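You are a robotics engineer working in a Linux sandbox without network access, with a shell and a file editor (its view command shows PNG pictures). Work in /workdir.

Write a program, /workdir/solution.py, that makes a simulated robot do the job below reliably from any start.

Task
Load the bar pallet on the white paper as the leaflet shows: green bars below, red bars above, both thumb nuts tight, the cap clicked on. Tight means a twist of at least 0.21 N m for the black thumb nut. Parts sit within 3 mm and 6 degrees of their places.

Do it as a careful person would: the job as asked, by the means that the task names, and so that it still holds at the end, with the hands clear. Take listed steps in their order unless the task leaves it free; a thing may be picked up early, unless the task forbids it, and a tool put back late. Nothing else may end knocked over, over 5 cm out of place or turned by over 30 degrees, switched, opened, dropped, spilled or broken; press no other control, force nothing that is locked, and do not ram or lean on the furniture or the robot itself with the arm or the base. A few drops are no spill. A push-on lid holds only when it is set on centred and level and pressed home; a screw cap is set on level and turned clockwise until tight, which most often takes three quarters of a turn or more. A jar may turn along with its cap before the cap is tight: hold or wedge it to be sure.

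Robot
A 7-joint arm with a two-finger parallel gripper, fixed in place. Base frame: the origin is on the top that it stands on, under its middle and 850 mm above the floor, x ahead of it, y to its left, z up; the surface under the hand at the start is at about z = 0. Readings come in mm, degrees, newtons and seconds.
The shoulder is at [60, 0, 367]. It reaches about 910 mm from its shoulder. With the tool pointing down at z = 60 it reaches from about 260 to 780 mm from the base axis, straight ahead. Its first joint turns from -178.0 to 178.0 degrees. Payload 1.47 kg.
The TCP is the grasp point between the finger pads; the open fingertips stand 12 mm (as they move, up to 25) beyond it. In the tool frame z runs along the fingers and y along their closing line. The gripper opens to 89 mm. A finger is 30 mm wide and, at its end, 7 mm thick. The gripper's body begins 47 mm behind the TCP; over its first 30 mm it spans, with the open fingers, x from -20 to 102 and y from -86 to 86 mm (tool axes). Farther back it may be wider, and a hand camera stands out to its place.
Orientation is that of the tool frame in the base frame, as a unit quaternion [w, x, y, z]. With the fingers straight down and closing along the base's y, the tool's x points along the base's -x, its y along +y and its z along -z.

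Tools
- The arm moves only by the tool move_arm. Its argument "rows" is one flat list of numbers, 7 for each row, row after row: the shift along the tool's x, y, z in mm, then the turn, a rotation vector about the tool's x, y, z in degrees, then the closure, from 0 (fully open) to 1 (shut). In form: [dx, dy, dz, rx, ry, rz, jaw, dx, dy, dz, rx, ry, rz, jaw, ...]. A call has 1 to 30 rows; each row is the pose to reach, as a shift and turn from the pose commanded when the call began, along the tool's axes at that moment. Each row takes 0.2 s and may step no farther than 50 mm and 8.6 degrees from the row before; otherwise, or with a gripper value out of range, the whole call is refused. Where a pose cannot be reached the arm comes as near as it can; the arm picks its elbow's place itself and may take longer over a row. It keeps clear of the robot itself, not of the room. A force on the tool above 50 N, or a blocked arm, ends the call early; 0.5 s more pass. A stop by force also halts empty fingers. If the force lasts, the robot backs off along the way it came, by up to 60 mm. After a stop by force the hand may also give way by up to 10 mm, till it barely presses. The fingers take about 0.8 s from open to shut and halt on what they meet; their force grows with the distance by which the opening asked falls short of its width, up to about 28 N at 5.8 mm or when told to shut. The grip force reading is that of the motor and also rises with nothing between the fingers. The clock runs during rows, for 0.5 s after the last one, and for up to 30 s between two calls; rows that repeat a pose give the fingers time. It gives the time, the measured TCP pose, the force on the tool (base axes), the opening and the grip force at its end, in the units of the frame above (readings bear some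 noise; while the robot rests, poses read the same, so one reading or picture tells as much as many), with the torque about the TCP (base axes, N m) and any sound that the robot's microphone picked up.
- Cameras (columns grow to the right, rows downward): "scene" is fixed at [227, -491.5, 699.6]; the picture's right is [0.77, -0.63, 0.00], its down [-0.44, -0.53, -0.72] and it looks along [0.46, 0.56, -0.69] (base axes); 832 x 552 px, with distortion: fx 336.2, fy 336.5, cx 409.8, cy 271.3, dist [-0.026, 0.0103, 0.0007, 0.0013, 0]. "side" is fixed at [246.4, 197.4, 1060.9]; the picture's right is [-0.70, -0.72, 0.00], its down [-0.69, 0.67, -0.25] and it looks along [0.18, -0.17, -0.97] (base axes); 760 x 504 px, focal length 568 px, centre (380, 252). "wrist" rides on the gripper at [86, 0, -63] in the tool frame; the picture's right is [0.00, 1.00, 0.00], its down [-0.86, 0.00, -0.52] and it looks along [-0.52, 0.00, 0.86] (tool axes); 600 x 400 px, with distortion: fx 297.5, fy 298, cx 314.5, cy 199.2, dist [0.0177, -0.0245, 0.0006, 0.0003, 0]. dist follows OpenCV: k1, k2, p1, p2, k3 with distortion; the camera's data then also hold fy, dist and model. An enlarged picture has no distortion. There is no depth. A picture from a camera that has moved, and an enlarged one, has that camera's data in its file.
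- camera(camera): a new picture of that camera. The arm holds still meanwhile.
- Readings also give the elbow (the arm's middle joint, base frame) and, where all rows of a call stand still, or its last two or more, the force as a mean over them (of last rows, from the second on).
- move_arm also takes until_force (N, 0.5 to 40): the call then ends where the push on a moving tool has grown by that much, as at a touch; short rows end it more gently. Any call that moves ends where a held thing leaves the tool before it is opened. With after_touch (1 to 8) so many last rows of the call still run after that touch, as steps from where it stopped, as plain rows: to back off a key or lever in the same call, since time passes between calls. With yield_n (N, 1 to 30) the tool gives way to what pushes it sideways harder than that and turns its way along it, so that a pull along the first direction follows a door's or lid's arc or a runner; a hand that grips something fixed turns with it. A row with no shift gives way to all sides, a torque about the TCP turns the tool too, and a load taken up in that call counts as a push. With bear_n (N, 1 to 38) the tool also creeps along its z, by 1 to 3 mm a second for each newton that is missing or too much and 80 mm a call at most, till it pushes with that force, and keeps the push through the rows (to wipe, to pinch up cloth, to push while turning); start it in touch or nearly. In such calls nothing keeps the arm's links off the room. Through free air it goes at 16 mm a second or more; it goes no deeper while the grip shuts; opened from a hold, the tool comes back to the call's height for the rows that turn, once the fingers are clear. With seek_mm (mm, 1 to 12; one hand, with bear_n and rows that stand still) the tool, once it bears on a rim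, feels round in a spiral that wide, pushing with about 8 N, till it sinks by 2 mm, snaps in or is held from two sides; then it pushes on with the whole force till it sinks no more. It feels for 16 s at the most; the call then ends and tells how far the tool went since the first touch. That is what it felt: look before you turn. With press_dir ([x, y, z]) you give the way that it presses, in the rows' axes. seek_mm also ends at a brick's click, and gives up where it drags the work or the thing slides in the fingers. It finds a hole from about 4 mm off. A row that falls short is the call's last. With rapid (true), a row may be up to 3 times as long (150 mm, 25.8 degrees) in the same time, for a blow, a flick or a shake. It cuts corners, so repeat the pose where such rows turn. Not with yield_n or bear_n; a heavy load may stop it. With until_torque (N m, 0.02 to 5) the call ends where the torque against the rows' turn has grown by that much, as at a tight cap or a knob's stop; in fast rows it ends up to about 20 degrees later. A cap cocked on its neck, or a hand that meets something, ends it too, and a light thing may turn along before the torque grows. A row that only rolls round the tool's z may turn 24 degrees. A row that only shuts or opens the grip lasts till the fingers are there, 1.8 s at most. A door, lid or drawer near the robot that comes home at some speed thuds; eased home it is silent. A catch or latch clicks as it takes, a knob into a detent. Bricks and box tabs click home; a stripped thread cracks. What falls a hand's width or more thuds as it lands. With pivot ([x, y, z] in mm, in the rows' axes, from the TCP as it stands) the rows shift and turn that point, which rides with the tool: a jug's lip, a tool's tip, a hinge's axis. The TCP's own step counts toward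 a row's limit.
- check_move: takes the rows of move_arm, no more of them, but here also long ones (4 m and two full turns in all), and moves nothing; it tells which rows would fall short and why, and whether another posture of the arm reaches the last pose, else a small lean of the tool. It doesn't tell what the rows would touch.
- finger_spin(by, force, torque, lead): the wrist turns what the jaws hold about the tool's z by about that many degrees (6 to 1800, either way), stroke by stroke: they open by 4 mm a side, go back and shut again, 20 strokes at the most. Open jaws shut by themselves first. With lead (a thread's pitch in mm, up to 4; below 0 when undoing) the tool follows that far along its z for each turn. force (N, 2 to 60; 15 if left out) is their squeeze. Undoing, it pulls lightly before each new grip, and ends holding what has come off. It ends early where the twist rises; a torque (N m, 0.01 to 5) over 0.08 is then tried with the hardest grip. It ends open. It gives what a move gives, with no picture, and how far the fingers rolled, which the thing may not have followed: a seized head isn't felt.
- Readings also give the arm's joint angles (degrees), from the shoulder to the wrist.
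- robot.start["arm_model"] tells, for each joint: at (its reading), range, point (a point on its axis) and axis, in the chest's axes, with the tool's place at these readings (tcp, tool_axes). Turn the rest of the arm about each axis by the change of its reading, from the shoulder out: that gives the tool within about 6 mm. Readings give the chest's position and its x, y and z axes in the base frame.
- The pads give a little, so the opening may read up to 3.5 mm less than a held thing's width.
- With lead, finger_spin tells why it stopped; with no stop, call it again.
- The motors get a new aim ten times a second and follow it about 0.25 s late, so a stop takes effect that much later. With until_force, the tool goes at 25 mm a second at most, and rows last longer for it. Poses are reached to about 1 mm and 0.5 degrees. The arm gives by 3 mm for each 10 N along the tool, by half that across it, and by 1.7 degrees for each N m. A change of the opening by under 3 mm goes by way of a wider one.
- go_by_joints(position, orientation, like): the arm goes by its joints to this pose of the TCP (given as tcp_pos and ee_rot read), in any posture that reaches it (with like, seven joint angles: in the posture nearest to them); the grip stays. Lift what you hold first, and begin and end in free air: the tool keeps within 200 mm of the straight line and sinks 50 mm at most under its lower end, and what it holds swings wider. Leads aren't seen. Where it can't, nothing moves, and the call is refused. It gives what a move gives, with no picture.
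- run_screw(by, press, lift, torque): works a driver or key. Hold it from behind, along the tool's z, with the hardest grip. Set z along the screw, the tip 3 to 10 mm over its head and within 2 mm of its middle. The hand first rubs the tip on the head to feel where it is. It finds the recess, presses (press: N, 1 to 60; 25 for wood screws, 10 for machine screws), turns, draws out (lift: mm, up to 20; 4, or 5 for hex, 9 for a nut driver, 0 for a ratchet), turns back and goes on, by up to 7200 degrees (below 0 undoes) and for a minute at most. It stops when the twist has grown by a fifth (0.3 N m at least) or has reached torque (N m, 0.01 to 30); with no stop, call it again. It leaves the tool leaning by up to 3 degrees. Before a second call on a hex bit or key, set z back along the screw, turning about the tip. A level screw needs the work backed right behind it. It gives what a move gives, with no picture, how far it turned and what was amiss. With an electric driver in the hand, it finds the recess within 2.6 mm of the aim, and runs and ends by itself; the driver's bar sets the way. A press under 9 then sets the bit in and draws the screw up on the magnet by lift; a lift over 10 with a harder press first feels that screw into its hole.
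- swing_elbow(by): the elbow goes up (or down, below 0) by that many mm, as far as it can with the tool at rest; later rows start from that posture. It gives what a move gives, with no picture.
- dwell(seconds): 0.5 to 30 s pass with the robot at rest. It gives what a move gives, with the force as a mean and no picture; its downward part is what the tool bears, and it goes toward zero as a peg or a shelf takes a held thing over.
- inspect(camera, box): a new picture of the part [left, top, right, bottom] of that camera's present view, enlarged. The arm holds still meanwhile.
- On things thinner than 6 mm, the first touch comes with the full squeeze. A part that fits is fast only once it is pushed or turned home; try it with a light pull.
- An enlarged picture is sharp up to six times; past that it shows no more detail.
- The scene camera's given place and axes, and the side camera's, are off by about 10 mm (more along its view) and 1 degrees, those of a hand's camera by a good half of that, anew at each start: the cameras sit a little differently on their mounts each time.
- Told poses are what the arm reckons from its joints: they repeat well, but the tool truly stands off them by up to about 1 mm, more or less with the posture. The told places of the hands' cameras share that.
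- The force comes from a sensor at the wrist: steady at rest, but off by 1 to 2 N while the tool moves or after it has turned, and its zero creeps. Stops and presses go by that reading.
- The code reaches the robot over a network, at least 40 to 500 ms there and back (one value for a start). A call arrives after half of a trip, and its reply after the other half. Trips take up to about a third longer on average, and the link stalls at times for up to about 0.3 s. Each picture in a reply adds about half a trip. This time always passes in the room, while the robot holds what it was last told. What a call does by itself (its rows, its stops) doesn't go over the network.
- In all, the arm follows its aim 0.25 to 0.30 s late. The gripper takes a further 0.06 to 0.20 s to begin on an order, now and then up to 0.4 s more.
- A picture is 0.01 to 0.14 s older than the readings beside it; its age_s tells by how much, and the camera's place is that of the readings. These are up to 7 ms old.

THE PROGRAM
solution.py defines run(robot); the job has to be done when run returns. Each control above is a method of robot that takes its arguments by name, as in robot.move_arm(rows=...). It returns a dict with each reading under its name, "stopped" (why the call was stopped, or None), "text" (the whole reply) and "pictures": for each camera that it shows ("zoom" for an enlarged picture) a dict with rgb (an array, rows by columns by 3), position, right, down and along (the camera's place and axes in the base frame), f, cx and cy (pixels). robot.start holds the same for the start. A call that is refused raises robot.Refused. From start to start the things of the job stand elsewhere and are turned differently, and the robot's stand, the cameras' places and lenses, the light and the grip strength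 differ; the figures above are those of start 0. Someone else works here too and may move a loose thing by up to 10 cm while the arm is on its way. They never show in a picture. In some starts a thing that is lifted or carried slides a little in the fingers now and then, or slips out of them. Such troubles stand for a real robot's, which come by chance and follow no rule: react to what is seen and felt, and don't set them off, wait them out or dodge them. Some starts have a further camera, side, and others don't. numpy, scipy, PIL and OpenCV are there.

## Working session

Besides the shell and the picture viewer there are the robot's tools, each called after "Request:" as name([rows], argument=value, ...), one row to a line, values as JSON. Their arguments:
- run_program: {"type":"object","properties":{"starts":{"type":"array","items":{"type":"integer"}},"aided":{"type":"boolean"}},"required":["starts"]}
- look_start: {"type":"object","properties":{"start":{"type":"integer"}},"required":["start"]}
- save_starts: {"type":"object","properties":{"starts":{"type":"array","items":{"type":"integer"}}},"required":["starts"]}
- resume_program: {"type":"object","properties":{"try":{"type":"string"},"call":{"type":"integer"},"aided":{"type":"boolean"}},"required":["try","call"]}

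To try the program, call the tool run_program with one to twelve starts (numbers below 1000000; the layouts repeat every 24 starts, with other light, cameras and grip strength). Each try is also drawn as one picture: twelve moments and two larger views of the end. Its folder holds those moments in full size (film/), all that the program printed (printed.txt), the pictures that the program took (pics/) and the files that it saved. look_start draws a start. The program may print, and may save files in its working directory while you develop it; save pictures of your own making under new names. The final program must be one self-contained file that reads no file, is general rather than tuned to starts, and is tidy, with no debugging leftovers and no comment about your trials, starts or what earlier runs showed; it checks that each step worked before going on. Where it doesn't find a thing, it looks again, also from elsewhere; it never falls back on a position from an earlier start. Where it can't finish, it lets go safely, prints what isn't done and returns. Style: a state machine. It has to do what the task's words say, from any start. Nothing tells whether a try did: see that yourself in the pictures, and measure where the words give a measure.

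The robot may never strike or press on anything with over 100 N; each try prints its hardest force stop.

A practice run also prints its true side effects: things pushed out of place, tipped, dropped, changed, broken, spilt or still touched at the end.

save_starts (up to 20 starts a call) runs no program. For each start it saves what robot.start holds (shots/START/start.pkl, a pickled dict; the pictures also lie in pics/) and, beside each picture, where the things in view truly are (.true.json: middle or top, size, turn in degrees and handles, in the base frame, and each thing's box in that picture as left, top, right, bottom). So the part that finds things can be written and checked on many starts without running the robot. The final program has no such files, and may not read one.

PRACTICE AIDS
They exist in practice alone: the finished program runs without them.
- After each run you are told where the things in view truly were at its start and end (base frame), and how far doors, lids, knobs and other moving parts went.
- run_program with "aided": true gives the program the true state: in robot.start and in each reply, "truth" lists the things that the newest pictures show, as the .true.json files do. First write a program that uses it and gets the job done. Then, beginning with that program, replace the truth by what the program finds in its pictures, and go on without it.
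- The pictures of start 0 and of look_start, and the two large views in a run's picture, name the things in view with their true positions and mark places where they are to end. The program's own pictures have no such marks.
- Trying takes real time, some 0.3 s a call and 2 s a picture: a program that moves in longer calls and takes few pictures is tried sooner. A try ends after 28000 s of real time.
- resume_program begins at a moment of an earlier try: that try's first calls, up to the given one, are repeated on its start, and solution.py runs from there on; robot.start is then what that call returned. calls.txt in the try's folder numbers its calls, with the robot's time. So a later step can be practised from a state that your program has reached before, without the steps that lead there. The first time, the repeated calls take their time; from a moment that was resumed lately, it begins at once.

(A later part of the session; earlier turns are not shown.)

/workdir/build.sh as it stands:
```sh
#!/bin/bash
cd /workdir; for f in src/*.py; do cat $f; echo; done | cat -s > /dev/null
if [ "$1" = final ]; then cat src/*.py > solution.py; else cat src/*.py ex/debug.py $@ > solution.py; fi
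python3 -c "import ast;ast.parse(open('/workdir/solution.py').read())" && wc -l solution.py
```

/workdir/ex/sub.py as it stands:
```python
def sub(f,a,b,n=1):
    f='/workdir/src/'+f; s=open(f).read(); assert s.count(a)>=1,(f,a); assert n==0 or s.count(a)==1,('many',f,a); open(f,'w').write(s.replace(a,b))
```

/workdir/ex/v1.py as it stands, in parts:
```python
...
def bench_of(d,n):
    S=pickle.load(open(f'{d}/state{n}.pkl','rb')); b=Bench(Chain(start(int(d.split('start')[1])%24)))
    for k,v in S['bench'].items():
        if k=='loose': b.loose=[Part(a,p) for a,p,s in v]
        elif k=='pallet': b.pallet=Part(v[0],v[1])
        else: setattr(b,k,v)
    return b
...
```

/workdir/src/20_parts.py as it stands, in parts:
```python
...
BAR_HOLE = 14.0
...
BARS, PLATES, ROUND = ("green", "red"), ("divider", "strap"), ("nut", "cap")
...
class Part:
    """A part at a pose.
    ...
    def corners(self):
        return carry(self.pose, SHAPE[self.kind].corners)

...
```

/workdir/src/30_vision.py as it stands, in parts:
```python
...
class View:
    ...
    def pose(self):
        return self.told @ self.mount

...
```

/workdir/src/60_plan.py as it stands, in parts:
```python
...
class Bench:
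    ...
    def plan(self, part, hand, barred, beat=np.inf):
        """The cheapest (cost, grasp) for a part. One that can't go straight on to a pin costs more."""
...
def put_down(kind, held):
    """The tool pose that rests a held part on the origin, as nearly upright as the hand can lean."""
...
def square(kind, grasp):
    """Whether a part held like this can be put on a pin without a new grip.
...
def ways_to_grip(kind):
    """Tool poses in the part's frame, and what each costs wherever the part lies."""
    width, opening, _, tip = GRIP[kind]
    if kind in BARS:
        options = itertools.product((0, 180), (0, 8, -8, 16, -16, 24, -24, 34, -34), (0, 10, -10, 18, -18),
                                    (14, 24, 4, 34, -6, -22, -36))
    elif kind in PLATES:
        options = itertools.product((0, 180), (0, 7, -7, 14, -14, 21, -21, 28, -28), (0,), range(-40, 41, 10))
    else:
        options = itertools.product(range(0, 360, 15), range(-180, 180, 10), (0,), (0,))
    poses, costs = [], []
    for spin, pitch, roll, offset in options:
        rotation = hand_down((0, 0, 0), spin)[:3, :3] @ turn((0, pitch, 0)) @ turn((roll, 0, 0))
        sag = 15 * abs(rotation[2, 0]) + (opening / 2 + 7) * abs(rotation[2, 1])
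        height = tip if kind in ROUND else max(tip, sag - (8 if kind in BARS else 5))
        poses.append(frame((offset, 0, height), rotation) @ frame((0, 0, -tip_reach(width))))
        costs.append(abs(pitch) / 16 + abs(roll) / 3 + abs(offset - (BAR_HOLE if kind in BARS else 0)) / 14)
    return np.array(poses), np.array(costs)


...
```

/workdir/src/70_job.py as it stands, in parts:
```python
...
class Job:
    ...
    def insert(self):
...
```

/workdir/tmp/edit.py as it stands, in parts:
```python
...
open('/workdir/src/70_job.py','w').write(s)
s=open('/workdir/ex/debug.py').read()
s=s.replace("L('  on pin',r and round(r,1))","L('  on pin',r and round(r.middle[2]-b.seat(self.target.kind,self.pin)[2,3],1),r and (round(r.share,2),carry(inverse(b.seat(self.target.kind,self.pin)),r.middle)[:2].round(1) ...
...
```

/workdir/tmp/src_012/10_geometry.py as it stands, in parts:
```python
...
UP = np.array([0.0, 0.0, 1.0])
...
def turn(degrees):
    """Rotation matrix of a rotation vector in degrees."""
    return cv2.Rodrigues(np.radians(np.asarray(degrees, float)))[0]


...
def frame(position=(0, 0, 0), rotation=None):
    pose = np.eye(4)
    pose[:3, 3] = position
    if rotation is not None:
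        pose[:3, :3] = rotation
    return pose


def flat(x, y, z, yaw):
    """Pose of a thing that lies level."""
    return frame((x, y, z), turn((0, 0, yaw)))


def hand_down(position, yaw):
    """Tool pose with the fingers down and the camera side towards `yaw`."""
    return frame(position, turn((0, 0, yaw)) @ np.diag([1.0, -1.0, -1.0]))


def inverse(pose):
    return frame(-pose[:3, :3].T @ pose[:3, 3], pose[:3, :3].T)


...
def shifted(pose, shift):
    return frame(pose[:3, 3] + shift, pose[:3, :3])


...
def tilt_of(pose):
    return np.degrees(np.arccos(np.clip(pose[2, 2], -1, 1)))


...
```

```bash
cd /workdir && cat ex/debug.py ex/mkres.py ex/nuttest.py ex/sum.sh ex/seg.sh ex/sub.py ex/v1.py; cat dev.py
```

```text
# ---- development log (not part of the final program)
import pickle as _pk, time as _time
np.set_printoptions(suppress=True,precision=1,linewidth=200)
_LOG=open('log.txt','w'); _N=[0]; _VIEWS=[]
def L(*a): print(' '.join(map(str,a)).replace('np.float64',''),file=_LOG,flush=True)
def P6(T): return np.r_[T[:3,3],turn_of(T)].round(1)
def PD(T): return '%s y%.1f t%.1f'%(T[:3,3].round(1),yaw_of(T),min(tilt_of(T),180-tilt_of(T)))
class _Spy:
    def __init__(s,r): s.r=r; s.start=r.start; s.Refused=r.Refused; s.pic=0
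    def __getattr__(s,n):
        f=getattr(s.r,n)
        def g(**k):
            try: r=f(**k)
            except s.r.Refused as e: L('   #',_N[0],n,'REFUSED',str(e)[:150]); raise
            _N[0]+=1
            if n in('camera','inspect'): L('   #%d'%_N[0],n,k); return r
            if n=='check_move':
                if 'every row' not in r['text']: L('   #%d'%_N[0],'check',r['text'][:200])
                return r
            if n=='dwell': return r
            kk={a:b for a,b in k.items() if a not in('rows','position','orientation','like','press_dir')}
            extra={a:b for a,b in r.items() if not a.startswith('stopped') and a not in('stopped','text','t','tcp_pos','ee_rot','force','torque','opening','grip_force','joint angles','elbow','chest position','chest axes','pictures','truth','stops so far','mean force',"joints allow a turn about the tool's z of")}
            L('   #%d %.0fs'%(_N[0],r['t']),n[:6],np.array(r['tcp_pos']),'F',np.array(r['force']),'o',r['opening'],kk or '',np.array(r['joint angles']).round().astype(int) if n in('go_by_joints','finger_spin') else '',('STOP '+r['stopped'].replace('the force on the tool changed by as much as was asked; the commanded pose now lies on the ro','touch')[:70]) if r['stopped'] else '',extra or '')
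            return r
        return g
def _wrap(name):
    f=getattr(Job,name)
    def g(self,*a,**k):
        if name.upper() in State.__members__: L(name.upper(),self.target.kind if self.target else '')
        t=_time.process_time(); r=f(self,*a,**k)
        b=self.bench
        if name=='survey':
            L('  mount',P6(self.arm.mount).tolist(),'pallet',b.pallet and (PD(b.pallet.pose),round(b.pallet.share,2),round(b.pallet.score)))
            for p in b.loose: L('   ',p.kind,PD(p.pose),round(p.share,2),round(p.agreed,2))
        if name in('choose','approach') and r in(State.APPROACH,State.PICK) and self.target and self.grasp is not None: L('  target',self.target.kind,PD(self.target.pose),round(self.target.share,2),'tool',PD(self.target.pose@self.grasp),'cpu %.1f'%(_time.process_time()-t))
        if name=='see_held' and r: L('  held',P6(self.held@hand_down((0,0,0),0 if self.held[0,0]>0 else 180)) if self.target.kind not in ROUND else (self.held[:3,3].round(1),self.held[:3,2].round(3).tolist()),round(r.share,2))
        if name=='see_pallet': L('  pallet',r,PD(b.pallet.pose),round(b.pallet.share,2))
        if name=='align' and r is State.INSERT: L('  pin',self.pin,'goal',PD(self.goal))
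        if name=='see_on_pin': L('  on pin',r and round(r.middle[2]-b.seat(self.target.kind,self.pin)[2,3],1),r and (round(r.share,2),carry(inverse(b.seat(self.target.kind,self.pin)),r.middle)[:2].round(1).tolist()))
        if name=='check':
            _pk.dump(dict(mount=self.arm.mount,bench={k:[(p.kind,p.pose,p.share) for p in v] if k=='loose' else (v.kind,v.pose,v.share) if k=='pallet' else v for k,v in vars(b).items() if k not in('chain','grounds')}),open('state%d.pkl'%_N[0],'wb'))
        return r
    setattr(Job,name,g)
for _n in [s.name.lower() for s in State if s.name!='END']+['see_held','see_pallet','see_on_pin']: _wrap(_n)
_look=Arm.look
def _look2(self,box=None):
    v=_look(self,box); _VIEWS.append((_N[0],v.tool,v.opening,v.mount.copy())); _pk.dump(_VIEWS,open('views.pkl','wb')); return v
Arm.look=_look2
_run=run
def run(robot):
    try: _run(_Spy(robot))
    except Exception:
        import traceback; L(traceback.format_exc()); raise
import sys,pickle,base64
run,n,state=sys.argv[1:4]
S=pickle.load(open(f'/workdir/runs/{run}/state{n}.pkl','rb')); st=pickle.load(open(f"/workdir/shots/{int(run.split('start')[1])%24}/start.pkl",'rb'))
open('/workdir/tmp/resume.py','w').write(f'''
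import base64 as _b64
_S=_pk.loads(_b64.b64decode({base64.b64encode(pickle.dumps(S))!r}))
_MODEL={dict(arm_model=st['arm_model'],**{'chest position':list(st['chest position'])})!r}
def _resume(self):
    self.arm.mount[:]=_S['mount']; b=self.bench
    for k,v in _S['bench'].items():
        if k=='loose': b.loose=[Part(a,p) for a,p,s in v]
        elif k=='pallet': b.pallet=Part(v[0],v[1])
        else: setattr(b,k,v)
    self.arm.set_opening(self.arm.opening)
    state=State.{state}
    while state is not State.END:
        self.tries[state]+=1
        if self.tries[state]>(4 if state is State.SURVEY else 14): state=State.FINISH
        state=getattr(self,state.name.lower())()
Job.run=_resume
_chain=Chain.__init__
Chain.__init__=lambda s,st:_chain(s,st if 'arm_model' in st else _MODEL)
''')
_finish=Job.finish
def _finish2(self):
    arm=self.arm
    if self.bench.next_step()[0] is None:
        L('NUTTEST')
        for pin,seq in ((0,[(-25,t) for t in (0.12,0.18,0.24,0.3,0.36)]),(4,[(60,t) for t in (0.42,0.55,0.7,0.9)])):
            seat=self.bench.seat('nut',pin)[:3,3]; g=hand_down(seat+20.5*UP,self.chain.bearing(seat)+(60 if pin else 0))
            arm.grip(45); self.go(shifted(g,60*UP)); arm.move(g,step=5,until_force=7)
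            for by,t in seq:
                arm.call('finger_spin',by=by,force=15,torque=t); L('    ',arm.reading['text'][:200].replace('\n','|'),arm.reading['torque'])
            arm.aim=arm.pose; arm.set_opening(46); arm.shift(60*UP)
    return _finish(self)
Job.finish=_finish2
#!/bin/bash
# compact state trace of runs
for d in "$@"; do echo "== $d"; awk '/^[A-Z_]+ /{s=$1; if(s=="CHOOSE"){printf " |"} else printf " %s", (s=="SURVEY"||s=="SET_DOWN"||s=="FINISH"||s=="TIGHTEN"||s=="PRESS")?s:substr(s,1,2)} /target/{if(s=="CHOOSE")printf "%s",substr($2,1,1)} /seek_mm/{printf "~"} /on pin/{printf "(%s)",$3} /REFUSED/{printf "!R"} /thud/{printf "!THUD"} /passed its limit/{printf "!50N"} /out of reach/{printf "!OOR"} /Traceback/{printf "!CRASH"} END{print ""}' $d/log.txt | sed 's/AP PI AL IN CH/./g; s/AP PI AL IN~ CH/~/g'; done
#!/bin/bash
# seg.sh dir from to : log lines between call numbers
awk -v a=$2 -v b=$3 '/^   #[0-9]/{n=substr($1,2)+0} n>=a&&n<=b' /workdir/runs/$1/log.txt | grep -v " camera \| inspect " | sed "s/'until_force': /uf/; s/stopped in row/row/; s/'//g; s/  */ /g; s/move_a/mv/; s/go_by_/go/; s/touchw.*/touch/" | cut -c1-${4:-150}
def sub(f,a,b,n=1):
    f='/workdir/src/'+f; s=open(f).read(); assert s.count(a)>=1,(f,a); assert n==0 or s.count(a)==1,('many',f,a); open(f,'w').write(s.replace(a,b))
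import sys; sys.path.insert(0,'/workdir')
from dev import *
def bench_of(d,n):
    S=pickle.load(open(f'{d}/state{n}.pkl','rb')); b=Bench(Chain(start(int(d.split('start')[1])%24)))
    for k,v in S['bench'].items():
        if k=='loose': b.loose=[Part(a,p) for a,p,s in v]
        elif k=='pallet': b.pallet=Part(v[0],v[1])
        else: setattr(b,k,v)
    return b
if __name__=='__main__':
    ims=[]
    for d,n,st in (('runs/011_start2',286,271),('runs/011_start2',302,271)):
        V=runviews(d); b=bench_of(d,st); v=V[n]
        strap=Part('strap',v.tool@frame((0,-.6,19.8),np.diag([1,-1,-1.])))
        cover=b.cover()+[strap.corners]
        p=fit('pallet',b.pallet.pose,[v],(6,6,.1,.05,.05,3),5,cover=cover); print(p.middle,p.share)
        ims.append(draw(v,[p],1.5,cover))
    mont(ims,'tmp/a.png',2)
import glob,json,pickle,sys,os,time
import numpy as np, cv2
from mont import mont
from tr import things,start
for _f in sorted(glob.glob('/workdir/src/*.py')): exec(compile(open(_f).read(),_f,'exec'))
np.set_printoptions(suppress=True,precision=2,linewidth=170)
def loadpic(f):
    p=json.load(open(f.replace('.png','.json'))); p['rgb']=cv2.imread(f)[...,::-1]; return p
def draw(view,parts,sc=1,cover=(),text=True):
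    im=cv2.resize(np.clip(view.rgb,0,255).astype(np.uint8)[...,::-1].copy(),None,fx=sc,fy=sc,interpolation=cv2.INTER_CUBIC)
    H=view.heights(cover)
    for part in parts:
        pts,px,n,c=outline(SHAPE[part.kind],part.pose,view,H)
        if len(px)==0: continue
        o,cl=find_edges(view,px,n,c,2.0)
        for p,nn,oo,k in zip(px,n,o,cl):
            q=((p+.5)*sc-.5); cv2.circle(im,(int(round(q[0])),int(round(q[1]))),0 if sc<1.5 else 1,(255,255,0) if abs(oo)<1.0 and k>.2 else (255,0,255),-1)
        if text:
            q=px.min(0)*sc; cv2.putText(im,'%s%d'%(part.kind[0],part.share*100),(int(q[0]),int(q[1])+8),0,.4,(0,255,255),1)
    return im
KN={'green':'green anodised bar','red':'red anodised bar','nut':'black thumb nut','cap':'blue cap','strap':'white strap','divider':'yellow divider','pallet':'bar pallet'}
def truth(i,kind):
    T=things(i%24); r=[np.array(t['centre']) for t in T if t['name']==KN[kind]]
    if kind=='pallet' and not r:
        d=[t for t in T if t['name']=='yellow divider'][0]; r=[carry(flat(*d['centre'][:2],0,d['yaw']),[163,-295,0])]
    return r
def runviews(d):
    """dict call-number -> View for the wrist pictures of a run"""
    V=pickle.load(open(d+'/views.pkl','rb')); fs=sorted(f for f in glob.glob(d+'/pics/*.png') if ('wrist' in f or 'zoom' in f) and not os.path.basename(f).startswith('000'))
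    fs=fs[-len(V):] if len(fs)>len(V) else fs
    M=V[-1][3].copy()
    return {n:View(loadpic(f),M,tool,op) for (n,tool,op,m),f in zip(V,fs)}
```

```bash
cd /workdir && python3 - <<'E'
import sys; sys.path.insert(0,'ex')
from sub import sub
sub('60_plan.py',"costs.append(abs(pitch) / 16 + abs(roll) / 3 + abs(offset - (BAR_HOLE if kind in BARS else 0)) / 14)",
"costs.append(abs(pitch) / (6 if kind in ROUND else 16) + abs(roll) / 3\n                     + abs(offset - (BAR_HOLE if kind in BARS else 0)) / 14)")
E
cat > ex/r1.py <<'E'
import sys; sys.path.insert(0,'/workdir'); sys.path.insert(0,'/workdir/ex')
from v1 import *
b=bench_of('runs/012_start20',332); b.loose=[]
for kind in ('nut','cap'):
  b.seated=[s for s in b.seated if s[0] not in ROUND]+([('nut',0),('nut',4)] if kind=='cap' else [])
  for tilt in (0,26,44,90,180):
    for yaw in (0,90,180):
      p=Part(kind,flat(420,-60,0,yaw)@frame(rotation=turn((0,tilt,0)))); p.pose=shifted(p.pose,-p.corners[:,2].min()*UP)
      b.loose=[p]; t=time.time(); c,g=b.plan(p,hand_down((400,0,200),0),[])
      if g is None: print(kind,tilt,yaw,None); continue
      tool=p.pose@g; held=inverse(g); pd=put_down(kind,held)
      print(kind,tilt,yaw,'cost %.1f'%c,'lean %.0f'%(180-tilt_of(tool)),'held',held[:3,3].round(1),'sq',square(kind,g),'putlean %.0f resid %.0f'%(180-tilt_of(pd),tilt_of(pd@held)),'%.1fs'%(time.time()-t))
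E
python3 ex/r1.py
```

```text
nut 0 0 cost 4.0 lean 0 held [ 0.   0.  23.1] sq True putlean 0 resid 0 0.3s
nut 0 90 cost 4.0 lean 0 held [ 0.   0.  23.1] sq True putlean 0 resid 0 0.2s
nut 0 180 cost 4.0 lean 0 held [ 0.   0.  23.1] sq True putlean 0 resid 0 0.2s
nut 26 0 cost 15.2 lean 8 held [ 0.9  0.  22.9] sq False putlean 20 resid 0 0.2s
nut 26 90 cost 3.9 lean 26 held [-0.  -0.  23.1] sq True putlean 0 resid 0 0.2s
nut 26 180 cost 6.2 lean 26 held [-0.  -0.  23.1] sq True putlean 0 resid 0 0.3s
nut 44 0 cost 17.7 lean 17 held [ 1.3  0.  22.7] sq False putlean 30 resid 0 0.2s
nut 44 90 cost 5.2 lean 44 held [ 0.   0.  23.1] sq True putlean 0 resid 0 0.1s
nut 44 180 cost 16.0 lean 14 held [ 1.3  0.  22.7] sq False putlean 30 resid 0 0.5s
nut 90 0 cost 25.7 lean 25 held [ 3.8  0.  21.4] sq False putlean 50 resid 20 0.2s
nut 90 90 cost 18.6 lean 50 held [ 1.6  0.  22.5] sq False putlean 32 resid 8 0.1s
nut 90 180 cost 23.0 lean 20 held [-2.3  0.  21.4] sq False putlean 50 resid 20 0.3s
nut 180 0 cost 35.8 lean 40 held [-8.4  0.  21.6] sq False putlean 34 resid 106 0.7s
nut 180 90 cost 35.8 lean 40 held [-8.4  0.  21.6] sq False putlean 34 resid 106 0.8s
nut 180 180 cost 35.8 lean 40 held [-8.4  0.  21.6] sq False putlean 34 resid 106 0.8s
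cap 0 0 cost 3.9 lean 0 held [ 0.  0. 24.] sq True putlean 0 resid 0 0.3s
cap 0 90 cost 3.9 lean 0 held [ 0.  0. 24.] sq True putlean 0 resid 0 0.2s
cap 0 180 cost 3.9 lean 0 held [ 0.  0. 24.] sq True putlean 0 resid 0 0.2s
cap 26 0 cost 15.2 lean 8 held [ 1.  -0.  23.8] sq False putlean 20 resid 0 0.3s
cap 26 90 cost 4.0 lean 26 held [-0. -0. 24.] sq True putlean 0 resid 0 0.3s
cap 26 180 cost 6.3 lean 26 held [-0. -0. 24.] sq True putlean 0 resid 0 0.4s
cap 44 0 cost 17.7 lean 17 held [ 1.5 -0.  23.6] sq False putlean 30 resid 0 0.2s
cap 44 90 cost 5.3 lean 44 held [-0.  0. 24.] sq True putlean 0 resid 0 0.1s
cap 44 180 cost 15.9 lean 14 held [ 1.5  0.  23.6] sq False putlean 30 resid 0 0.6s
cap 90 0 cost 26.7 lean 25 held [ 7.2  0.  25.2] sq False putlean 50 resid 20 0.2s
cap 90 90 cost 19.3 lean 50 held [-5.3  0.  23.3] sq False putlean 32 resid 8 0.1s
cap 90 180 cost 23.2 lean 20 held [-1.7  0.  22. ] sq False putlean 50 resid 20 0.2s
cap 180 0 cost 34.4 lean 50 held [-7.7 -0.  22. ] sq False putlean 30 resid 100 0.7s
cap 180 90 cost 34.4 lean 50 held [-7.7 -0.  22. ] sq False putlean 30 resid 100 0.7s
cap 180 180 cost 34.4 lean 50 held [-7.7 -0.  22. ] sq False putlean 30 resid 100 0.7s
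```

```bash
cd /workdir && python3 ex/mkres.py 012_start20 332 SURVEY && ./build.sh tmp/resume.py ex/nuttest.py && sed -n 325,335p runs/012_start20/calls.txt | cut -c1-150
```

```text
1744 solution.py
325 502.6 s camera
326 503.8 s move_arm
327 504.9 s move_arm
328 507.2 s move_arm
329 508.5 s move_arm
330 510.0 s move_arm
331 511.2 s dwell
332 511.3 s camera
333 514.0 s go_by_joints
334 515.2 s go_by_joints
335 516.3 s dwell
```

Request:
resume_program(try="012_start20", call=332)

```text
start 20: the program ran to its end; ended at 1495 s after 562 calls; force stops 0; side effects: none; picture: runs/013_start20/film.png
truly, at the start (base frame, mm): green anodised bar middle [214.0, 260.0, 17.0], turned -89.0 degrees; green anodised bar middle [360.0, 374.0, 13.0], turned -8.0 degrees; green anodised bar middle [511.0, 60.0, 13.0], turned -98.0 degrees; green anodised bar middle [313.0, -41.0, 13.0], turned -56.0 degrees; green anodised bar middle [214.0, 60.0, 17.0], turned -89.0 degrees; red anodised bar middle [181.0, -32.0, 13.0], turned -75.0 degrees; red anodised bar middle [346.0, 210.0, 17.0], turned -89.0 degrees; red anodised bar middle [512.0, 164.0, 13.0], turned -80.0 degrees; red anodised bar middle [346.0, 110.0, 17.0], turned -88.0 degrees; red anodised bar middle [346.0, 60.0, 17.0], turned -91.0 degrees; yellow divider middle [513.0, 615.0, 22.0], turned -90.0 degrees; white strap middle [513.0, 365.0, 20.0], turned -90.0 degrees; black thumb nut middle [385.0, 520.0, 8.0], turned 96.0 degrees; black thumb nut middle [417.0, 409.0, 13.0], turned -23.0 degrees; blue cap middle [434.0, 268.0, 17.0], turned -179.0 degrees; desk computer middle [323.0, -225.0, 224.0], turned -90.0 degrees
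truly, at the end (base frame, mm): green anodised bar middle [220.0, 500.0, 25.0], turned 92.0 degrees; green anodised bar middle [222.0, 459.0, 25.0], turned -88.0 degrees; green anodised bar middle [225.0, 419.0, 25.0], turned 94.0 degrees; green anodised bar middle [227.0, 377.0, 25.0], turned -87.0 degrees; green anodised bar middle [218.0, 541.0, 25.0], turned -87.0 degrees; red anodised bar middle [218.0, 541.0, 58.0], turned -87.0 degrees; red anodised bar middle [227.0, 378.0, 58.0], turned -86.0 degrees; red anodised bar middle [225.0, 419.0, 58.0], turned 95.0 degrees; red anodised bar middle [220.0, 500.0, 58.0], turned 94.0 degrees; red anodised bar middle [222.0, 460.0, 58.0], turned -86.0 degrees; yellow divider middle [223.0, 460.0, 43.0], turned -87.0 degrees; white strap middle [223.0, 460.0, 74.0], turned -86.0 degrees; black thumb nut middle [213.0, 377.0, 86.0], turned 4.0 degrees; black thumb nut middle [204.0, 540.0, 95.0], turned -173.0 degrees; blue cap middle [434.0, 268.0, 17.0], turned -179.0 degrees; bar pallet middle [223.0, 459.0, 46.0], turned -87.0 degrees
Not done. Still to put on: 1 x nut, 1 x cap
```

```bash
cd /workdir; ex/sum.sh runs/013_start20; ex/seg.sh 013_start20 0 130 190
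```

```text
== runs/013_start20
 SURVEY |n AP PI AL IN~ AL IN TH TIGHTEN(7.7)(2.9)(0.2) CH(0.3) |n AP PI AL SET_DOWN!OOR!OOR SET_DOWN!OOR!OOR SET_DOWN!OOR!OOR SET_DOWN!OOR!OOR SET_DOWN!OOR!OOR SET_DOWN!OOR!OOR SET_DOWN!OOR!OOR SET_DOWN!OOR!OOR SET_DOWN!OOR!OOR SET_DOWN!OOR!OOR SET_DOWN!OOR!OOR SET_DOWN |n AP PI AL SET_DOWN |n ~(8.6) SURVEY |n AP PI AL AL SET_DOWN | SURVEY | SURVEY | SURVEY |n AP PI AP |n ~(8.5) FINISH
SURVEY 
 #1 513s mv [216.7 454.5 164.7] F [-0.3 0.4 -0.3] o 88.8 
 #2 514s go [293.6 282.7 272.6] F [-0.2 0.1 -0.1] o 88.8 [ 45 -16 6 143 2 53 -51] 
 #3 516s go [370.8 111.1 380.6] F [-0.3 -0.3 -0.3] o 88.8 [ 20 -29 -1 135 0 74 -90] 
 #9 525s go [370.9 111.5 380.1] F [-0.3 0.5 -0.1] o 88.8 [ 18 -29 2 136 1 74 89] 
 #19 536s go [293.4 281.7 380.5] F [-0.4 0. 0.1] o 88.8 [ 44 -22 6 130 2 72 93] 
 #20 537s go [215.5 453.4 379.9] F [-0.5 0.3 -0.2] o 88.8 [ 67 0 4 108 0 72 90] 
 #26 545s go [215.8 453.6 210. ] F [-0.2 0. 0.2] o 88.8 [ 66 11 6 124 -2 45 92] 
 #32 555s go [215.6 453.6 210.4] F [ 0. -0.6 -1.2] o 88.8 [ 69 11 2 124 0 45 -90] 
 #40 564s go [216.1 453.5 380.5] F [ 0.3 -0.6 -1.1] o 88.8 [ 67 0 4 108 0 72 -90] 
 mount [-2.3, 6.3, 3.7, 0.6, 0.2, -0.6] pallet ([216.3 453.7 -0.8] y89.8 t0.1, 0.0, 0)
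 cap [433.5 268.3 16.5] y0.0 t0.4 1.0 0.73
 nut [416. 409.4 12.2] y10.2 t44.1 0.98 0.92
 nut [384.1 520.9 7.2] y0.0 t0.1 0.98 0.96
CHOOSE 
 target nut [384.1 520.9 7.2] y0.0 t0.1 0.98 tool [384.1 521. 30.2] y-154.9 t0.1 cpu 1.6
APPROACH nut
 #44 574s go [384.7 521. 165.3] F [ 0.1 -0.7 -2. ] o 88.8 [ 59 38 -1 90 1 52 -148] 
 target nut [384. 520.9 7.3] y-0.0 t0.5 0.95 tool [383.8 520.8 30.4] y-160.6 t0.5 cpu 0.6
PICK nut
 #48 577s mv [382.8 520.5 164.9] F [ 0.5 -0.5 -1.2] o 44.8 
 #49 579s mv [383.2 520.6 72.8] F [ 0.4 -0.8 -2. ] o 44.8 
 #51 582s mv [383.3 521.1 31.1] F [-0.2 0. 0.3] o 44.8 {uf7} 
 #52 583s mv [383.1 521. 31. ] F [-0.2 -0.3 0.2] o 31.2 
 #53 584s mv [383.3 520.5 60.6] F [-0.3 0.2 -0.1] o 31.2 
 #54 586s mv [383. 520.3 165.4] F [-0.2 0. -0.2] o 31.2 
ALIGN nut
 #55 587s go [309.7 487.8 200.7] F [-0.1 0.1 0.2] o 31.2 [ 62 23 1 108 -1 48 -141] 
 #56 590s go [201.6 371.4 174.1] F [-0.3 0.4 0.3] o 31.2 [ 71 2 -1 143 0 35 -70] 
 #57 590s mv [202. 371.3 153.8] F [-0.4 0.4 0.4] o 31.2 
 held (array([-0.6, 0.1, 24. ]), [0.0, 0.001, -1.0]) 0.97
 pallet True [216.8 454.1 -0.8] y89.9 t0.1 0.91
 pin 0 goal [202. 372.5 109.3] y139.4 t0.0
INSERT nut
 #61 594s mv [201.9 372.5 128.8] F [-0.2 0.3 0.5] o 31.2 
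 #62 596s mv [202.2 372.6 117.9] F [-0.3 0.1 0. ] o 30.8 {uf4} STOP row 9: touch
 #63 597s mv [202.2 372.6 117.8] F [ 0.1 -0.3 0.9] o 30.8 {uf4} STOP row 3: touch
 #64 614s mv [207.8 374.2 117.8] F [0.6 1.3 7. ] o 30.8 {bear_n: 6, seek_mm: 2} {the tool went since the first touch: [5.7, 1.6, 0.2]}
 #65 615s mv [207.9 374.2 118.1] F [0.6 3.6 4.2] o 30.5 
 #66 616s mv [207.2 371. 118.6] F [-0.1 0.6 -0.1] o 30.5 
 #67 618s mv [206.8 370.8 149.3] F [-0.2 -0.1 -0.4] o 30.5 {uf9} 
ALIGN nut
 #68 619s mv [201.8 373.4 154.9] F [-0.3 -0.4 -0.3] o 30.5 
 held (array([ 0.3, -0.5, 22.9]), [-0.0, 0.0, -1.0]) 0.98
 pallet True [226.2 452.1 -0.8] y86.6 t0.1 0.83
 pin 0 goal [208. 371.4 108.2] y139.1 t0.1
INSERT nut
 #72 623s mv [208. 371.6 128.2] F [-0.4 -0.3 0.1] o 30.5 
 #73 625s mv [207.6 371.8 117.6] F [ 0.4 0.5 -0.8] o 30.5 {uf4} STOP row 8: touch
 #74 626s mv [207.6 371.8 117.5] F [-0.2 -0.3 0.5] o 30.5 {uf4} STOP row 3: touch
THREAD nut
 #75 633s mv [206. 372. 116.7] F [ 0.3 -3.3 6.8] o 30.5 {bear_n: 5} 
 #76 634s mv [206.4 372. 117.1] F [-0.8 -0.8 2.6] o 30.5 
 #77 635s mv [206.1 371.7 116.7] F [ 0.2 -1. -1.4] o 30.5 {uf3} STOP row 3: touch
 #78 636s mv [206.1 371.9 116.6] F [-1.6 -4.5 3.9] o 30.5 
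TIGHTEN nut
 #79 638s mv [206.1 371.9 116.7] F [-0.3 -0.4 0.1] o 44.8 
 #80 640s mv [206.5 372.3 115.5] F [-0.2 0.1 0. ] o 44.8 
 #81 642s mv [206.5 373. 115.4] F [ 0.1 -0.2 -0.7] o 44.8 
 #82 642s mv [206.2 371.2 140.5] F [ 0. -0.5 -0.4] o 44.8 
 #83 644s go [207.1 371.5 145.4] F [ 0.1 -1. -1. ] o 44.8 [ 70 7 -2 143 0 30 -80] 
 pallet True [226.3 453.8 -0.8] y85.7 t0.1 0.78
 on pin 7.7 ((0.98), [-0.5, 0.7])
 #87 647s mv [206.3 373.2 113.7] F [0.1 0.6 0.4] o 44.8 {uf7} 
 #88 715s finger [206.6 372.2 108.8] F [-0.3 0.5 0.4] o 47.5 {by: 1400, force: 15, torque: 0.32, lead: 1.7} [117 20 -45 142 34 28 175] {fingers rolled: 1180.0, strokes: 7}
 #89 716s mv [206.6 372.2 108.8] F [-0.4 0.3 0.3] o 44.8 
 #90 718s mv [206.5 371.9 108.5] F [-1.3 0.8 0.6] o 44.8 
 #91 720s mv [206.5 372.2 109. ] F [-0.4 0.5 0.4] o 44.8 
 #92 721s mv [206.8 371.9 133.6] F [-0.1 0.5 0.9] o 44.8 
 #93 723s go [206. 373.1 136. ] F [-0.1 0.4 -0.3] o 44.8 [ 67 8 2 144 0 28 -80] 
 pallet True [226.5 453.7 -0.8] y85.7 t0.1 0.79
 on pin 2.9 ((0.95), [-0.7, 0.9])
 #97 726s mv [206.4 373. 109. ] F [0.3 0. 0.3] o 44.8 {uf7} 
 #98 778s finger [205. 373.5 106.3] F [-0.6 0.3 0.6] o 46.8 {by: 1021, force: 15, torque: 0.32, lead: 1.7} [ 90 15 -20 143 13 24 111] STOP the twist at the wrist rose to the torque asked for
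 #99 780s mv [205. 373.5 106.2] F [-0.5 0.4 0.7] o 44.8 
 #100 781s mv [205.1 373.8 106.5] F [-0.6 0.4 1. ] o 44.8 
 #101 783s mv [204.8 373.5 106.1] F [ 0.2 -0.4 0. ] o 44.8 
 #102 784s mv [204.5 373.5 131.5] F [-0.1 0.2 0.1] o 44.8 
 #103 785s go [206.8 373.1 134.5] F [-0.1 -0.1 0.2] o 44.8 [ 66 9 2 143 -1 28 -80] 
 pallet True [225. 453.1 -0.8] y87.3 t0.1 0.83
 on pin 0.2 ((0.97), [0.2, 0.9])
CHECK nut
 #107 788s mv [206.6 372.5 164.8] F [ 0.1 0. -0.1] o 44.8 
 pallet True [225.1 453.4 -0.8] y87.2 t0.1 0.83
 on pin 0.3 ((0.96), [-0.3, 0.8])
CHOOSE nut
 target nut [414.2 409.3 10.8] y-0.0 t0.0 0.58 tool [414.2 409.3 33.9] y-47.4 t0.0 cpu 0.9
APPROACH nut
 #111 795s go [357.9 384. 200.7] F [-0.3 0.7 0.6] o 44.8 [ 53 13 -1 123 0 44 96] 
 #112 796s go [414. 409.3 164.9] F [0.1 0.5 0.8] o 44.8 [ 51 26 -2 111 1 44 96] 
 #116 799s mv [372.9 390.5 195.1] F [-0.2 0.4 1.1] o 44.8 
 #120 805s go [375.3 408.5 165.2] F [-0.2 0.8 1.3] o 44.8 [ 55 18 0 125 -24 30 74] 
 target nut [416.3 408.9 13.5] y8.4 t44.7 0.98 tool [409.3 408.7 35.2] y1.0 t14.7 cpu 3.6
PICK nut
 #121 806s mv [399.3 408.8 76.1] F [-0.3 0.6 0.8] o 44.8 
 #123 809s mv [409. 408.6 35.4] F [-0.3 -0.3 -0.1] o 44.8 {uf7} 
 #124 810s mv [409.1 408.6 35.3] F [-0.3 -0.3 0.1] o 32.0 
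 #125 812s mv [401. 408.5 64.6] F [ 0. 0. -0.6] o 32.0 
 #126 813s mv [374.4 407.9 165.1] F [-0.6 -0.3 -0.2] o 32.0 
ALIGN nut
SET_DOWN nut
 #127 815s go [215.8 453.6 300.4] F [-0.2 -0.4 -0.1] o 32.0 [ 62 4 9 117 -1 59 91] 
 held (array([ 1.8, -0.5, 23.8]), [-0.499, -0.005, -0.867]) 1.0
```

```bash
cd /workdir && ex/seg.sh 013_start20 127 145 220; echo ...; awk '/^   #[0-9]/{n=substr($1,2)+0} n>=205' runs/013_start20/log.txt | grep -v " camera \| inspect " | sed "s/'until_force': /uf/; s/stopped in row/row/; s/'//g; s/  */ /g; s/move_a/mv/; s/go_by_/go/; s/touchw.*/touch/" | cut -c1-150 | grep -v "^ #.* go \|OOR" | head -170
```

```text
 #127 815s go [215.8 453.6 300.4] F [-0.2 -0.4 -0.1] o 32.0 [ 62 4 9 117 -1 59 91] 
 held (array([ 1.8, -0.5, 23.8]), [-0.499, -0.005, -0.867]) 1.0
 #131 820s go [304.9 263. 233.3] F [ 0. -0.1 -0.4] o 32.0 [ 31 -22 21 158 -4 31 -30] 
 #132 823s go [349.6 167.4 199. ] F [ 0. -0.2 -1.1] o 32.0 [ 16 -24 19 172 -7 10 -97] 
 #133 825s go [394.3 72.8 164.8] F [ 0.6 -0.4 -1.6] o 32.0 [ -20 -8 29 177 -14 -20 -168] 
 #134 826s mv [401.7 74.3 155.7] F [ 0.7 -0.2 -2.1] o 32.0 {out of reach, approached as far as the arm can: row 1 (row 1: joint 7 at its end (1 is at the shoulder); short by 12.0 mm and 0.0 degrees)}
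 #135 827s mv [401.4 74.1 155.8] F [-0.1 0. -0.1] o 32.0 {uf5} {out of reach, approached as far as the arm can: row 1 (row 1: joint 7 at its end (1 is at the shoulder); short by 5.0 mm and 0.0 degrees)}
SET_DOWN nut
 #136 829s go [393.2 83.2 192.1] F [-0.3 -0.2 0.3] o 32.0 [ 9 -19 8 172 7 5 -162] 
 #137 830s go [386.3 92.4 228.6] F [-0.1 0.2 0.6] o 32.0 [ 7 -27 11 165 7 27 -139] 
 #138 832s go [370.6 110.7 300.7] F [-0.7 0.2 0.8] o 32.0 [ 20 -26 0 146 0 60 -90] 
 held (array([ 2.7, -0.7, 23.5]), [-0.497, -0.007, -0.867]) 1.0
 #142 836s go [385.5 80. 232.7] F [-0.7 0.2 0.6] o 32.0 [ 10 -28 5 165 0 28 -134] 
 #143 838s go [399.5 50.1 165.3] F [-0.4 -0.3 -0.1] o 32.0 [ -19 -8 25 176 -11 -19 -170] 
 #144 839s mv [406.6 51. 157.2] F [-0.7 0.1 0. ] o 32.0 {out of reach, approached as far as the arm can: "row 1 (row 1: the arm would meet the robots body; short by 14.0 mm and 0.0 degrees)"}
 #145 840s mv [406.2 50.7 155.8] F [ 0.1 0.1 -0.4] o 32.0 {uf5} {out of reach, approached as far as the arm can: "row 1 (row 1: the arm would meet the robots body; short by 4.0 mm and 0.0 degrees)"}
SET_DOWN nut
...
 #205 940s mv [410.7 50. 154.9] F [-0.1 0. -0.4] o 30.5 {out of reach, approached as far as the arm can: row 1 (row 1: joint 7 at its end (1 is at the
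 #206 940s mv [410.5 50.1 155. ] F [ 0. 0. -0.4] o 30.5 {uf5} {out of reach, approached as far as the arm can: row 1 (row 1: joint 7 at its end (1 is 
SET_DOWN nut
 held (array([ 3.7, -0.1, 23.3]), [-0.487, -0.001, -0.874]) 1.0
 #216 960s mv [414.1 25.2 154.8] F [ 0.2 0.2 -0.3] o 30.5 {out of reach, approached as far as the arm can: row 1 (row 1: joint 7 at its end (1 is at t
 #217 961s mv [414.9 25.2 154.2] F [-0.3 0. -0.6] o 30.5 {uf5} {out of reach, approached as far as the arm can: row 1 (row 1: joint 7 at its end (1 is
SET_DOWN nut
 held (array([ 4.1, -0.5, 23.2]), [-0.484, -0.0, -0.875]) 0.98
 #225 972s mv [402.3 98.9 154.3] F [-0.2 -0.2 0.1] o 30.5 {out of reach, approached as far as the arm can: row 1 (row 1: joint 7 at its end (1 is at t
 #226 973s mv [402.2 98.9 154.3] F [ 0. -0.1 -0.4] o 30.5 {uf5} {out of reach, approached as far as the arm can: row 1 (row 1: joint 7 at its end (1 i
SET_DOWN nut
 held (array([ 2.8, 0.1, 23.8]), [-0.484, -0.002, -0.875]) 0.86
 #234 990s mv [413.5 25.3 154.3] F [ 0. -0.1 -0.1] o 30.5 {out of reach, approached as far as the arm can: row 1 (row 1: joint 7 at its end (1 is at t
 #235 991s mv [414.8 24.7 154.3] F [0. 0.4 0. ] o 30.5 {uf5} {out of reach, approached as far as the arm can: row 1 (row 1: joint 7 at its end (1 is a
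SET_DOWN nut
 held (array([ 6.3, -0. , 15.8]), [0.442, 0.0, 0.897]) 0.71
 #245 1010s mv [483.8 75.7 66.2] F [0. 1.3 0.6] o 30.5 
 #246 1012s mv [483.4 75.7 34. ] F [ 0.1 -0.3 -0.3] o 30.5 {uf5} 
 #247 1013s mv [483.3 75.8 29.7] F [-0.1 0.5 0.7] o 30.5 {uf4} STOP row 4: touch
 #248 1014s mv [483.3 75.8 29.7] F [-0.3 0.4 0.2] o 44.8 
 #249 1017s mv [461.1 235.5 165.1] F [0.3 0.6 0.6] o 44.8 
CHOOSE nut
 target nut [485.5 59.8 24.4] y-61.0 t76.3 0.0 tool [486. 56.1 44.3] y97.9 t3.7 cpu 0.1
APPROACH nut
 #257 1030s mv [445.1 64.2 194.7] F [-0.5 -0.8 0.2] o 44.8 
 target nut [489.8 65.8 15.7] y8.0 t89.7 1.0 tool [490.2 63.4 36.2] y98.0 t0.3 cpu 2.8
PICK nut
 #262 1036s mv [490.2 63.3 78.3] F [-0.6 -0.8 0.2] o 44.8 
 #264 1038s mv [489.8 63.3 35.3] F [ 0. -0.4 0.2] o 44.8 {uf7} 
 #265 1040s mv [490.2 63.3 36.2] F [0. 0.1 0.2] o 32.0 
 #266 1042s mv [489.8 63.1 65.9] F [ 0.1 0. -0.4] o 32.0 
 #267 1043s mv [489.5 63.7 165.1] F [ 0.1 -0.4 0.2] o 32.0 
ALIGN nut
SET_DOWN nut
 held (array([-4. , -0. , 21.1]), [1.0, 0.0, -0.018]) 0.99
 #276 1060s mv [487.9 44.1 69.9] F [ 0.7 0.6 -0.5] o 31.5 
 #277 1062s mv [488.1 43.4 37.7] F [-0.1 0.2 0. ] o 31.5 {uf5} 
 #278 1064s mv [488.9 44.1 28.1] F [-0.3 0.3 0.7] o 31.5 {uf4} STOP row 7: touch
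 #279 1065s mv [488.9 43.9 28. ] F [-0.2 -0.1 -0.3] o 44.5 
 #280 1068s mv [476.5 206.7 165.2] F [ 0. -0.4 -0.5] o 44.5 
CHOOSE nut
 target nut [489.8 30.6 11.5] y179.4 t38.9 0.0 tool [489.9 29.4 34. ] y94.2 t1.1 cpu 0.1
APPROACH nut
 target nut [489.1 40.6 7.5] y-0.0 t0.6 0.95 tool [489.2 40.8 30.5] y92.9 t0.6 cpu 0.8
PICK nut
 #288 1080s mv [489.5 42.6 165. ] F [-1. -1.1 0.1] o 44.8 
 #289 1082s mv [489.4 41.9 72.1] F [-1.1 -1.2 0.1] o 44.8 
 #291 1084s mv [489.4 41.3 30.9] F [ 0.3 -0.5 0.3] o 44.5 {uf7} 
 #292 1086s mv [489.3 41.3 31. ] F [ 0.1 -0.4 0.5] o 32.0 
 #293 1088s mv [489. 41.5 60.2] F [0.6 0.1 0. ] o 32.0 
 #294 1089s mv [489.9 42.4 165.1] F [ 0.3 -0.3 -0.1] o 32.0 
ALIGN nut
 #297 1095s mv [214.5 537.1 153.9] F [ 0.5 -0.6 -0.4] o 32.0 
 held (array([-1. , 0. , 24.5]), [0.001, -0.0, -1.0]) 1.0
 pallet True [226.2 452.5 -0.8] y86.6 t0.1 0.75
 pin 4 goal [216.2 535.8 109.7] y149.9 t0.1
INSERT nut
 #301 1098s mv [216. 535.4 129.3] F [ 0.4 -0.7 -0.8] o 32.0 
 #302 1100s mv [215.9 536.4 118. ] F [-0.3 -0.1 0.7] o 32.0 {uf4} STOP row 8: touch
 #303 1102s mv [215.9 536.4 118. ] F [ 0. -0.3 0.7] o 32.0 {uf4} STOP row 3: touch
 #304 1119s mv [211.7 534.4 118. ] F [1.4 1.2 3.3] o 32.0 {bear_n: 6, seek_mm: 2} {the tool went since the first touch: [-4.3, -1.9, 0.0]}
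 #305 1120s mv [210.8 534.1 117.6] F [1.4 0.8 0.4] o 32.0 
 #306 1121s mv [209.3 533.1 117.9] F [ 0.7 3.3 -6.9] o 32.0 
 #307 1122s mv [207.7 530.6 117.7] F [-0.1 -1.6 -0.8] o 32.0 {uf9} STOP row 3: touch
CHECK nut
 #308 1124s mv [207.5 531.2 118.1] F [0. 0.2 0. ] o 40.8 
 #309 1125s mv [207.2 530.9 165.1] F [ 0.2 -0.4 0.3] o 40.8 
 pallet True [226.3 448.2 -0.7] y92.5 t0.1 0.84
 on pin 8.6 ((0.98), [0.5, 0.4])
SURVEY nut
 #313 1128s mv [207.4 531.1 165.2] F [0. 0. 0.3] o 88.8 
 mount [-2.3, 6.3, 3.7, 0.6, 0.2, -0.6] pallet ([226.3 448.2 -0.7] y92.5 t0.1, (0.84), 90)
 cap [433.4 268.3 16.3] y-0.0 t0.4 1.0 0.73
 nut [208.3 530.2 93.4] y-1.6 t1.6 0.97 0.91
 nut [428.4 257.1 -9.1] y99.0 t44.2 0.69 0.47
CHOOSE nut
 target nut [208.3 530.2 93.4] y-1.6 t1.6 0.97 tool [208.6 529.6 116.4] y114.1 t1.6 cpu 0.8
APPROACH nut
 target nut [208.2 530.4 94.6] y-1.6 t1.3 0.93 tool [208.7 530.1 117.6] y113.7 t1.3 cpu 1.0
PICK nut
 #364 1200s mv [209.2 528.8 159.9] F [-0.5 0.3 0.6] o 45.2 
 #366 1203s mv [209. 530.1 117.4] F [0.3 0. 0.1] o 45.2 {uf7} 
 #367 1204s mv [209. 530.2 117.9] F [-0.2 -0.4 0.3] o 32.0 
 #368 1205s mv [208.7 525.8 142.9] F [ 0.6 -2.5 -19.2] o 32.0 
ALIGN nut
 #370 1209s mv [209.1 529.9 153. ] F [ 0.5 -0.4 -0.6] o 32.0 
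 held (array([ 0.6, 0.4, 28.9]), [-0.133, -0.096, -0.987]) 0.99
 pallet True [223.5 459. -0.7] y91.0 t0.1 0.86
ALIGN nut
SET_DOWN nut
 held (array([ 0.7, 0.1, 29. ]), [-0.133, -0.095, -0.987]) 0.96
 #381 1224s mv [476.7 117.3 76.6] F [-0.3 0.5 0.4] o 32.0 
 #382 1226s mv [477.4 117.2 45. ] F [-0.3 0. -0.5] o 32.0 {uf5} 
 #383 1228s mv [477.2 116.8 36.7] F [ 0.2 0.2 -0.2] o 32.0 {uf4} STOP row 7: touch
 #384 1229s mv [477.1 116.7 36.7] F [ 0. 0.1 -0.2] o 44.8 
 #385 1231s mv [497.1 109.7 164.7] F [ 0. 0. -0.1] o 44.8 
CHOOSE nut
SURVEY nut
 #386 1243s mv [497.1 110.2 164.5] F [ 0.2 0.3 -0.1] o 88.8 
 mount [-2.3, 6.3, 3.7, 0.6, 0.2, -0.6] pallet ([223.5 459. -0.7] y91.0 t0.1, (0.86), 117)
 cap [433.6 268.4 16.3] y0.0 t0.4 1.0 0.8
 nut [471.9 118.1 7.3] y-0.0 t1.4 1.0 0.95
 nut [263.7 480.8 54.1] y-3.9 t83.8 0.71 0.44
CHOOSE nut
SURVEY nut
 #431 1305s mv [215.5 453.3 379.7] F [ 0.6 -0.2 -0.3] o 88.8 
 mount [-2.3, 6.3, 3.7, 0.6, 0.2, -0.6] pallet ([223.5 459. -0.7] y91.0 t0.1, (0.86), 117)
 cap [433.2 268.5 17. ] y0.0 t0.6 1.0 0.71
 nut [471.5 118.3 7.9] y0.0 t0.9 0.98 0.92
 nut [269.6 567.4 11.6] y0.4 t88.5 0.83 0.46
 nut [737.3 299.3 19.5] y1.3 t35.8 0.75 0.52
 nut [425. 264. 0.5] y-179.5 t47.6 0.7 0.55
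CHOOSE nut
SURVEY nut
 #475 1365s mv [215.8 453.7 380. ] F [ 0.8 -0.2 -0.6] o 88.8 
 mount [-2.3, 6.3, 3.7, 0.6, 0.2, -0.6] pallet ([223.5 459. -0.7] y91.0 t0.1, (0.86), 117)
 cap [433.6 268.4 16.2] y0.0 t0.2 1.0 0.8
 nut [472.1 118.1 6.7] y-0.0 t0.4 0.98 0.95
 nut [630.6 241.2 2.7] y-178.7 t30.4 0.67 0.49
CHOOSE nut
 target nut [472.1 118.1 6.7] y-0.0 t0.4 0.98 tool [471.9 118.1 29.8] y-3.4 t0.4 cpu 0.9
APPROACH nut
 target nut [472.3 118.1 7.3] y-0.0 t0.6 0.95 tool [472.5 118.1 30.4] y-4.8 t0.6 cpu 0.7
PICK nut
 #522 1430s mv [472.4 118.3 72.1] F [ 0.5 -0.2 -0.1] o 45.2 
 #524 1433s mv [472.5 118.3 30.6] F [ 0.1 0. -0.2] o 45.2 {uf7} 
 #525 1434s mv [472.4 118.3 30.7] F [ 0.3 0. -0.1] o 0.0 
 #526 1436s mv [472.4 118.2 30.6] F [ 0.1 0.2 -0.1] o 45.5 
 #527 1438s mv [473.3 118.8 165.5] F [ 0.1 -0.1 -0.2] o 45.5 
APPROACH nut
CHOOSE nut
 target nut [482.5 47.8 6.3] y0.0 t0.1 0.96 tool [482.5 47.8 29.3] y56.6 t0.1 cpu 0.7
APPROACH nut
 target nut [482.8 48. 7.3] y-0.0 t0.1 0.97 tool [482.9 48. 30.4] y46.5 t0.1 cpu 0.9
PICK nut
 #537 1448s mv [483.5 48. 165.2] F [-0.2 0. -0.1] o 45.5 
 #538 1450s mv [483. 47.7 72.5] F [ 0.2 -0.1 -0.2] o 45.5 
 #540 1452s mv [483.2 48.4 31. ] F [ 0. -0.2 0. ] o 45.5 {uf7} 
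 #541 1454s mv [482.7 48.4 30.7] F [-0.4 0.2 0. ] o 32.0 
 #542 1455s mv [482.4 47.7 60.2] F [-0.1 -0.2 -0.3] o 32.0 
 #543 1456s mv [483.2 47.6 165.3] F [-0.2 0.1 -0.4] o 32.0 
ALIGN nut
 #546 1462s mv [207.3 540.7 154. ] F [ 0.3 -0.7 -1.4] o 32.0 
 held (array([ 0.3, 0. , 23.8]), [0.0, -0.0, -1.0]) 0.99
 pallet True [223.2 459. -0.7] y91.0 t0.1 0.78
 pin 4 goal [208. 540.8 109. ] y167.4 t0.1
INSERT nut
 #550 1465s mv [207.3 540.8 128.7] F [ 0.1 -0.6 -1.4] o 32.0 
 #551 1468s mv [207.9 541.1 117.5] F [-0.1 -0.5 0.4] o 32.0 {uf4} STOP row 9: touch
 #552 1469s mv [208. 541. 117.5] F [0. 0.3 0.5] o 32.0 {uf4} STOP row 3: touch
 #553 1486s mv [206.3 540.7 117.3] F [ 2. -5. 6.8] o 32.0 {bear_n: 6, seek_mm: 2} {the tool went since the first touch: [-1.7, -0.3, -0.3]}
 #554 1487s mv [206.2 540.6 117.4] F [ 1.1 -3.7 3.4] o 32.0 
 #555 1488s mv [205.3 540.6 117.3] F [ 2.3 -0.9 -2.8] o 32.0 
 #556 1489s mv [203.6 540.7 117.5] F [-1.6 -1.4 -2.7] o 32.0 {uf9} STOP row 2: touch
CHECK nut
 #557 1490s mv [203.6 541.8 118.5] F [ 0.2 -0.1 -0.3] o 40.8 
 #558 1492s mv [203.6 542.2 165.9] F [-0.1 0. 0.1] o 40.8 
 pallet True [222.8 459.5 -0.7] y93.3 t0.1 0.69
 on pin 8.5 ((0.98), [0.1, 0.8])
FINISH nut
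 #562 1495s mv [204.3 541.8 220.3] F [0.4 0.1 0.1] o 40.8 
```

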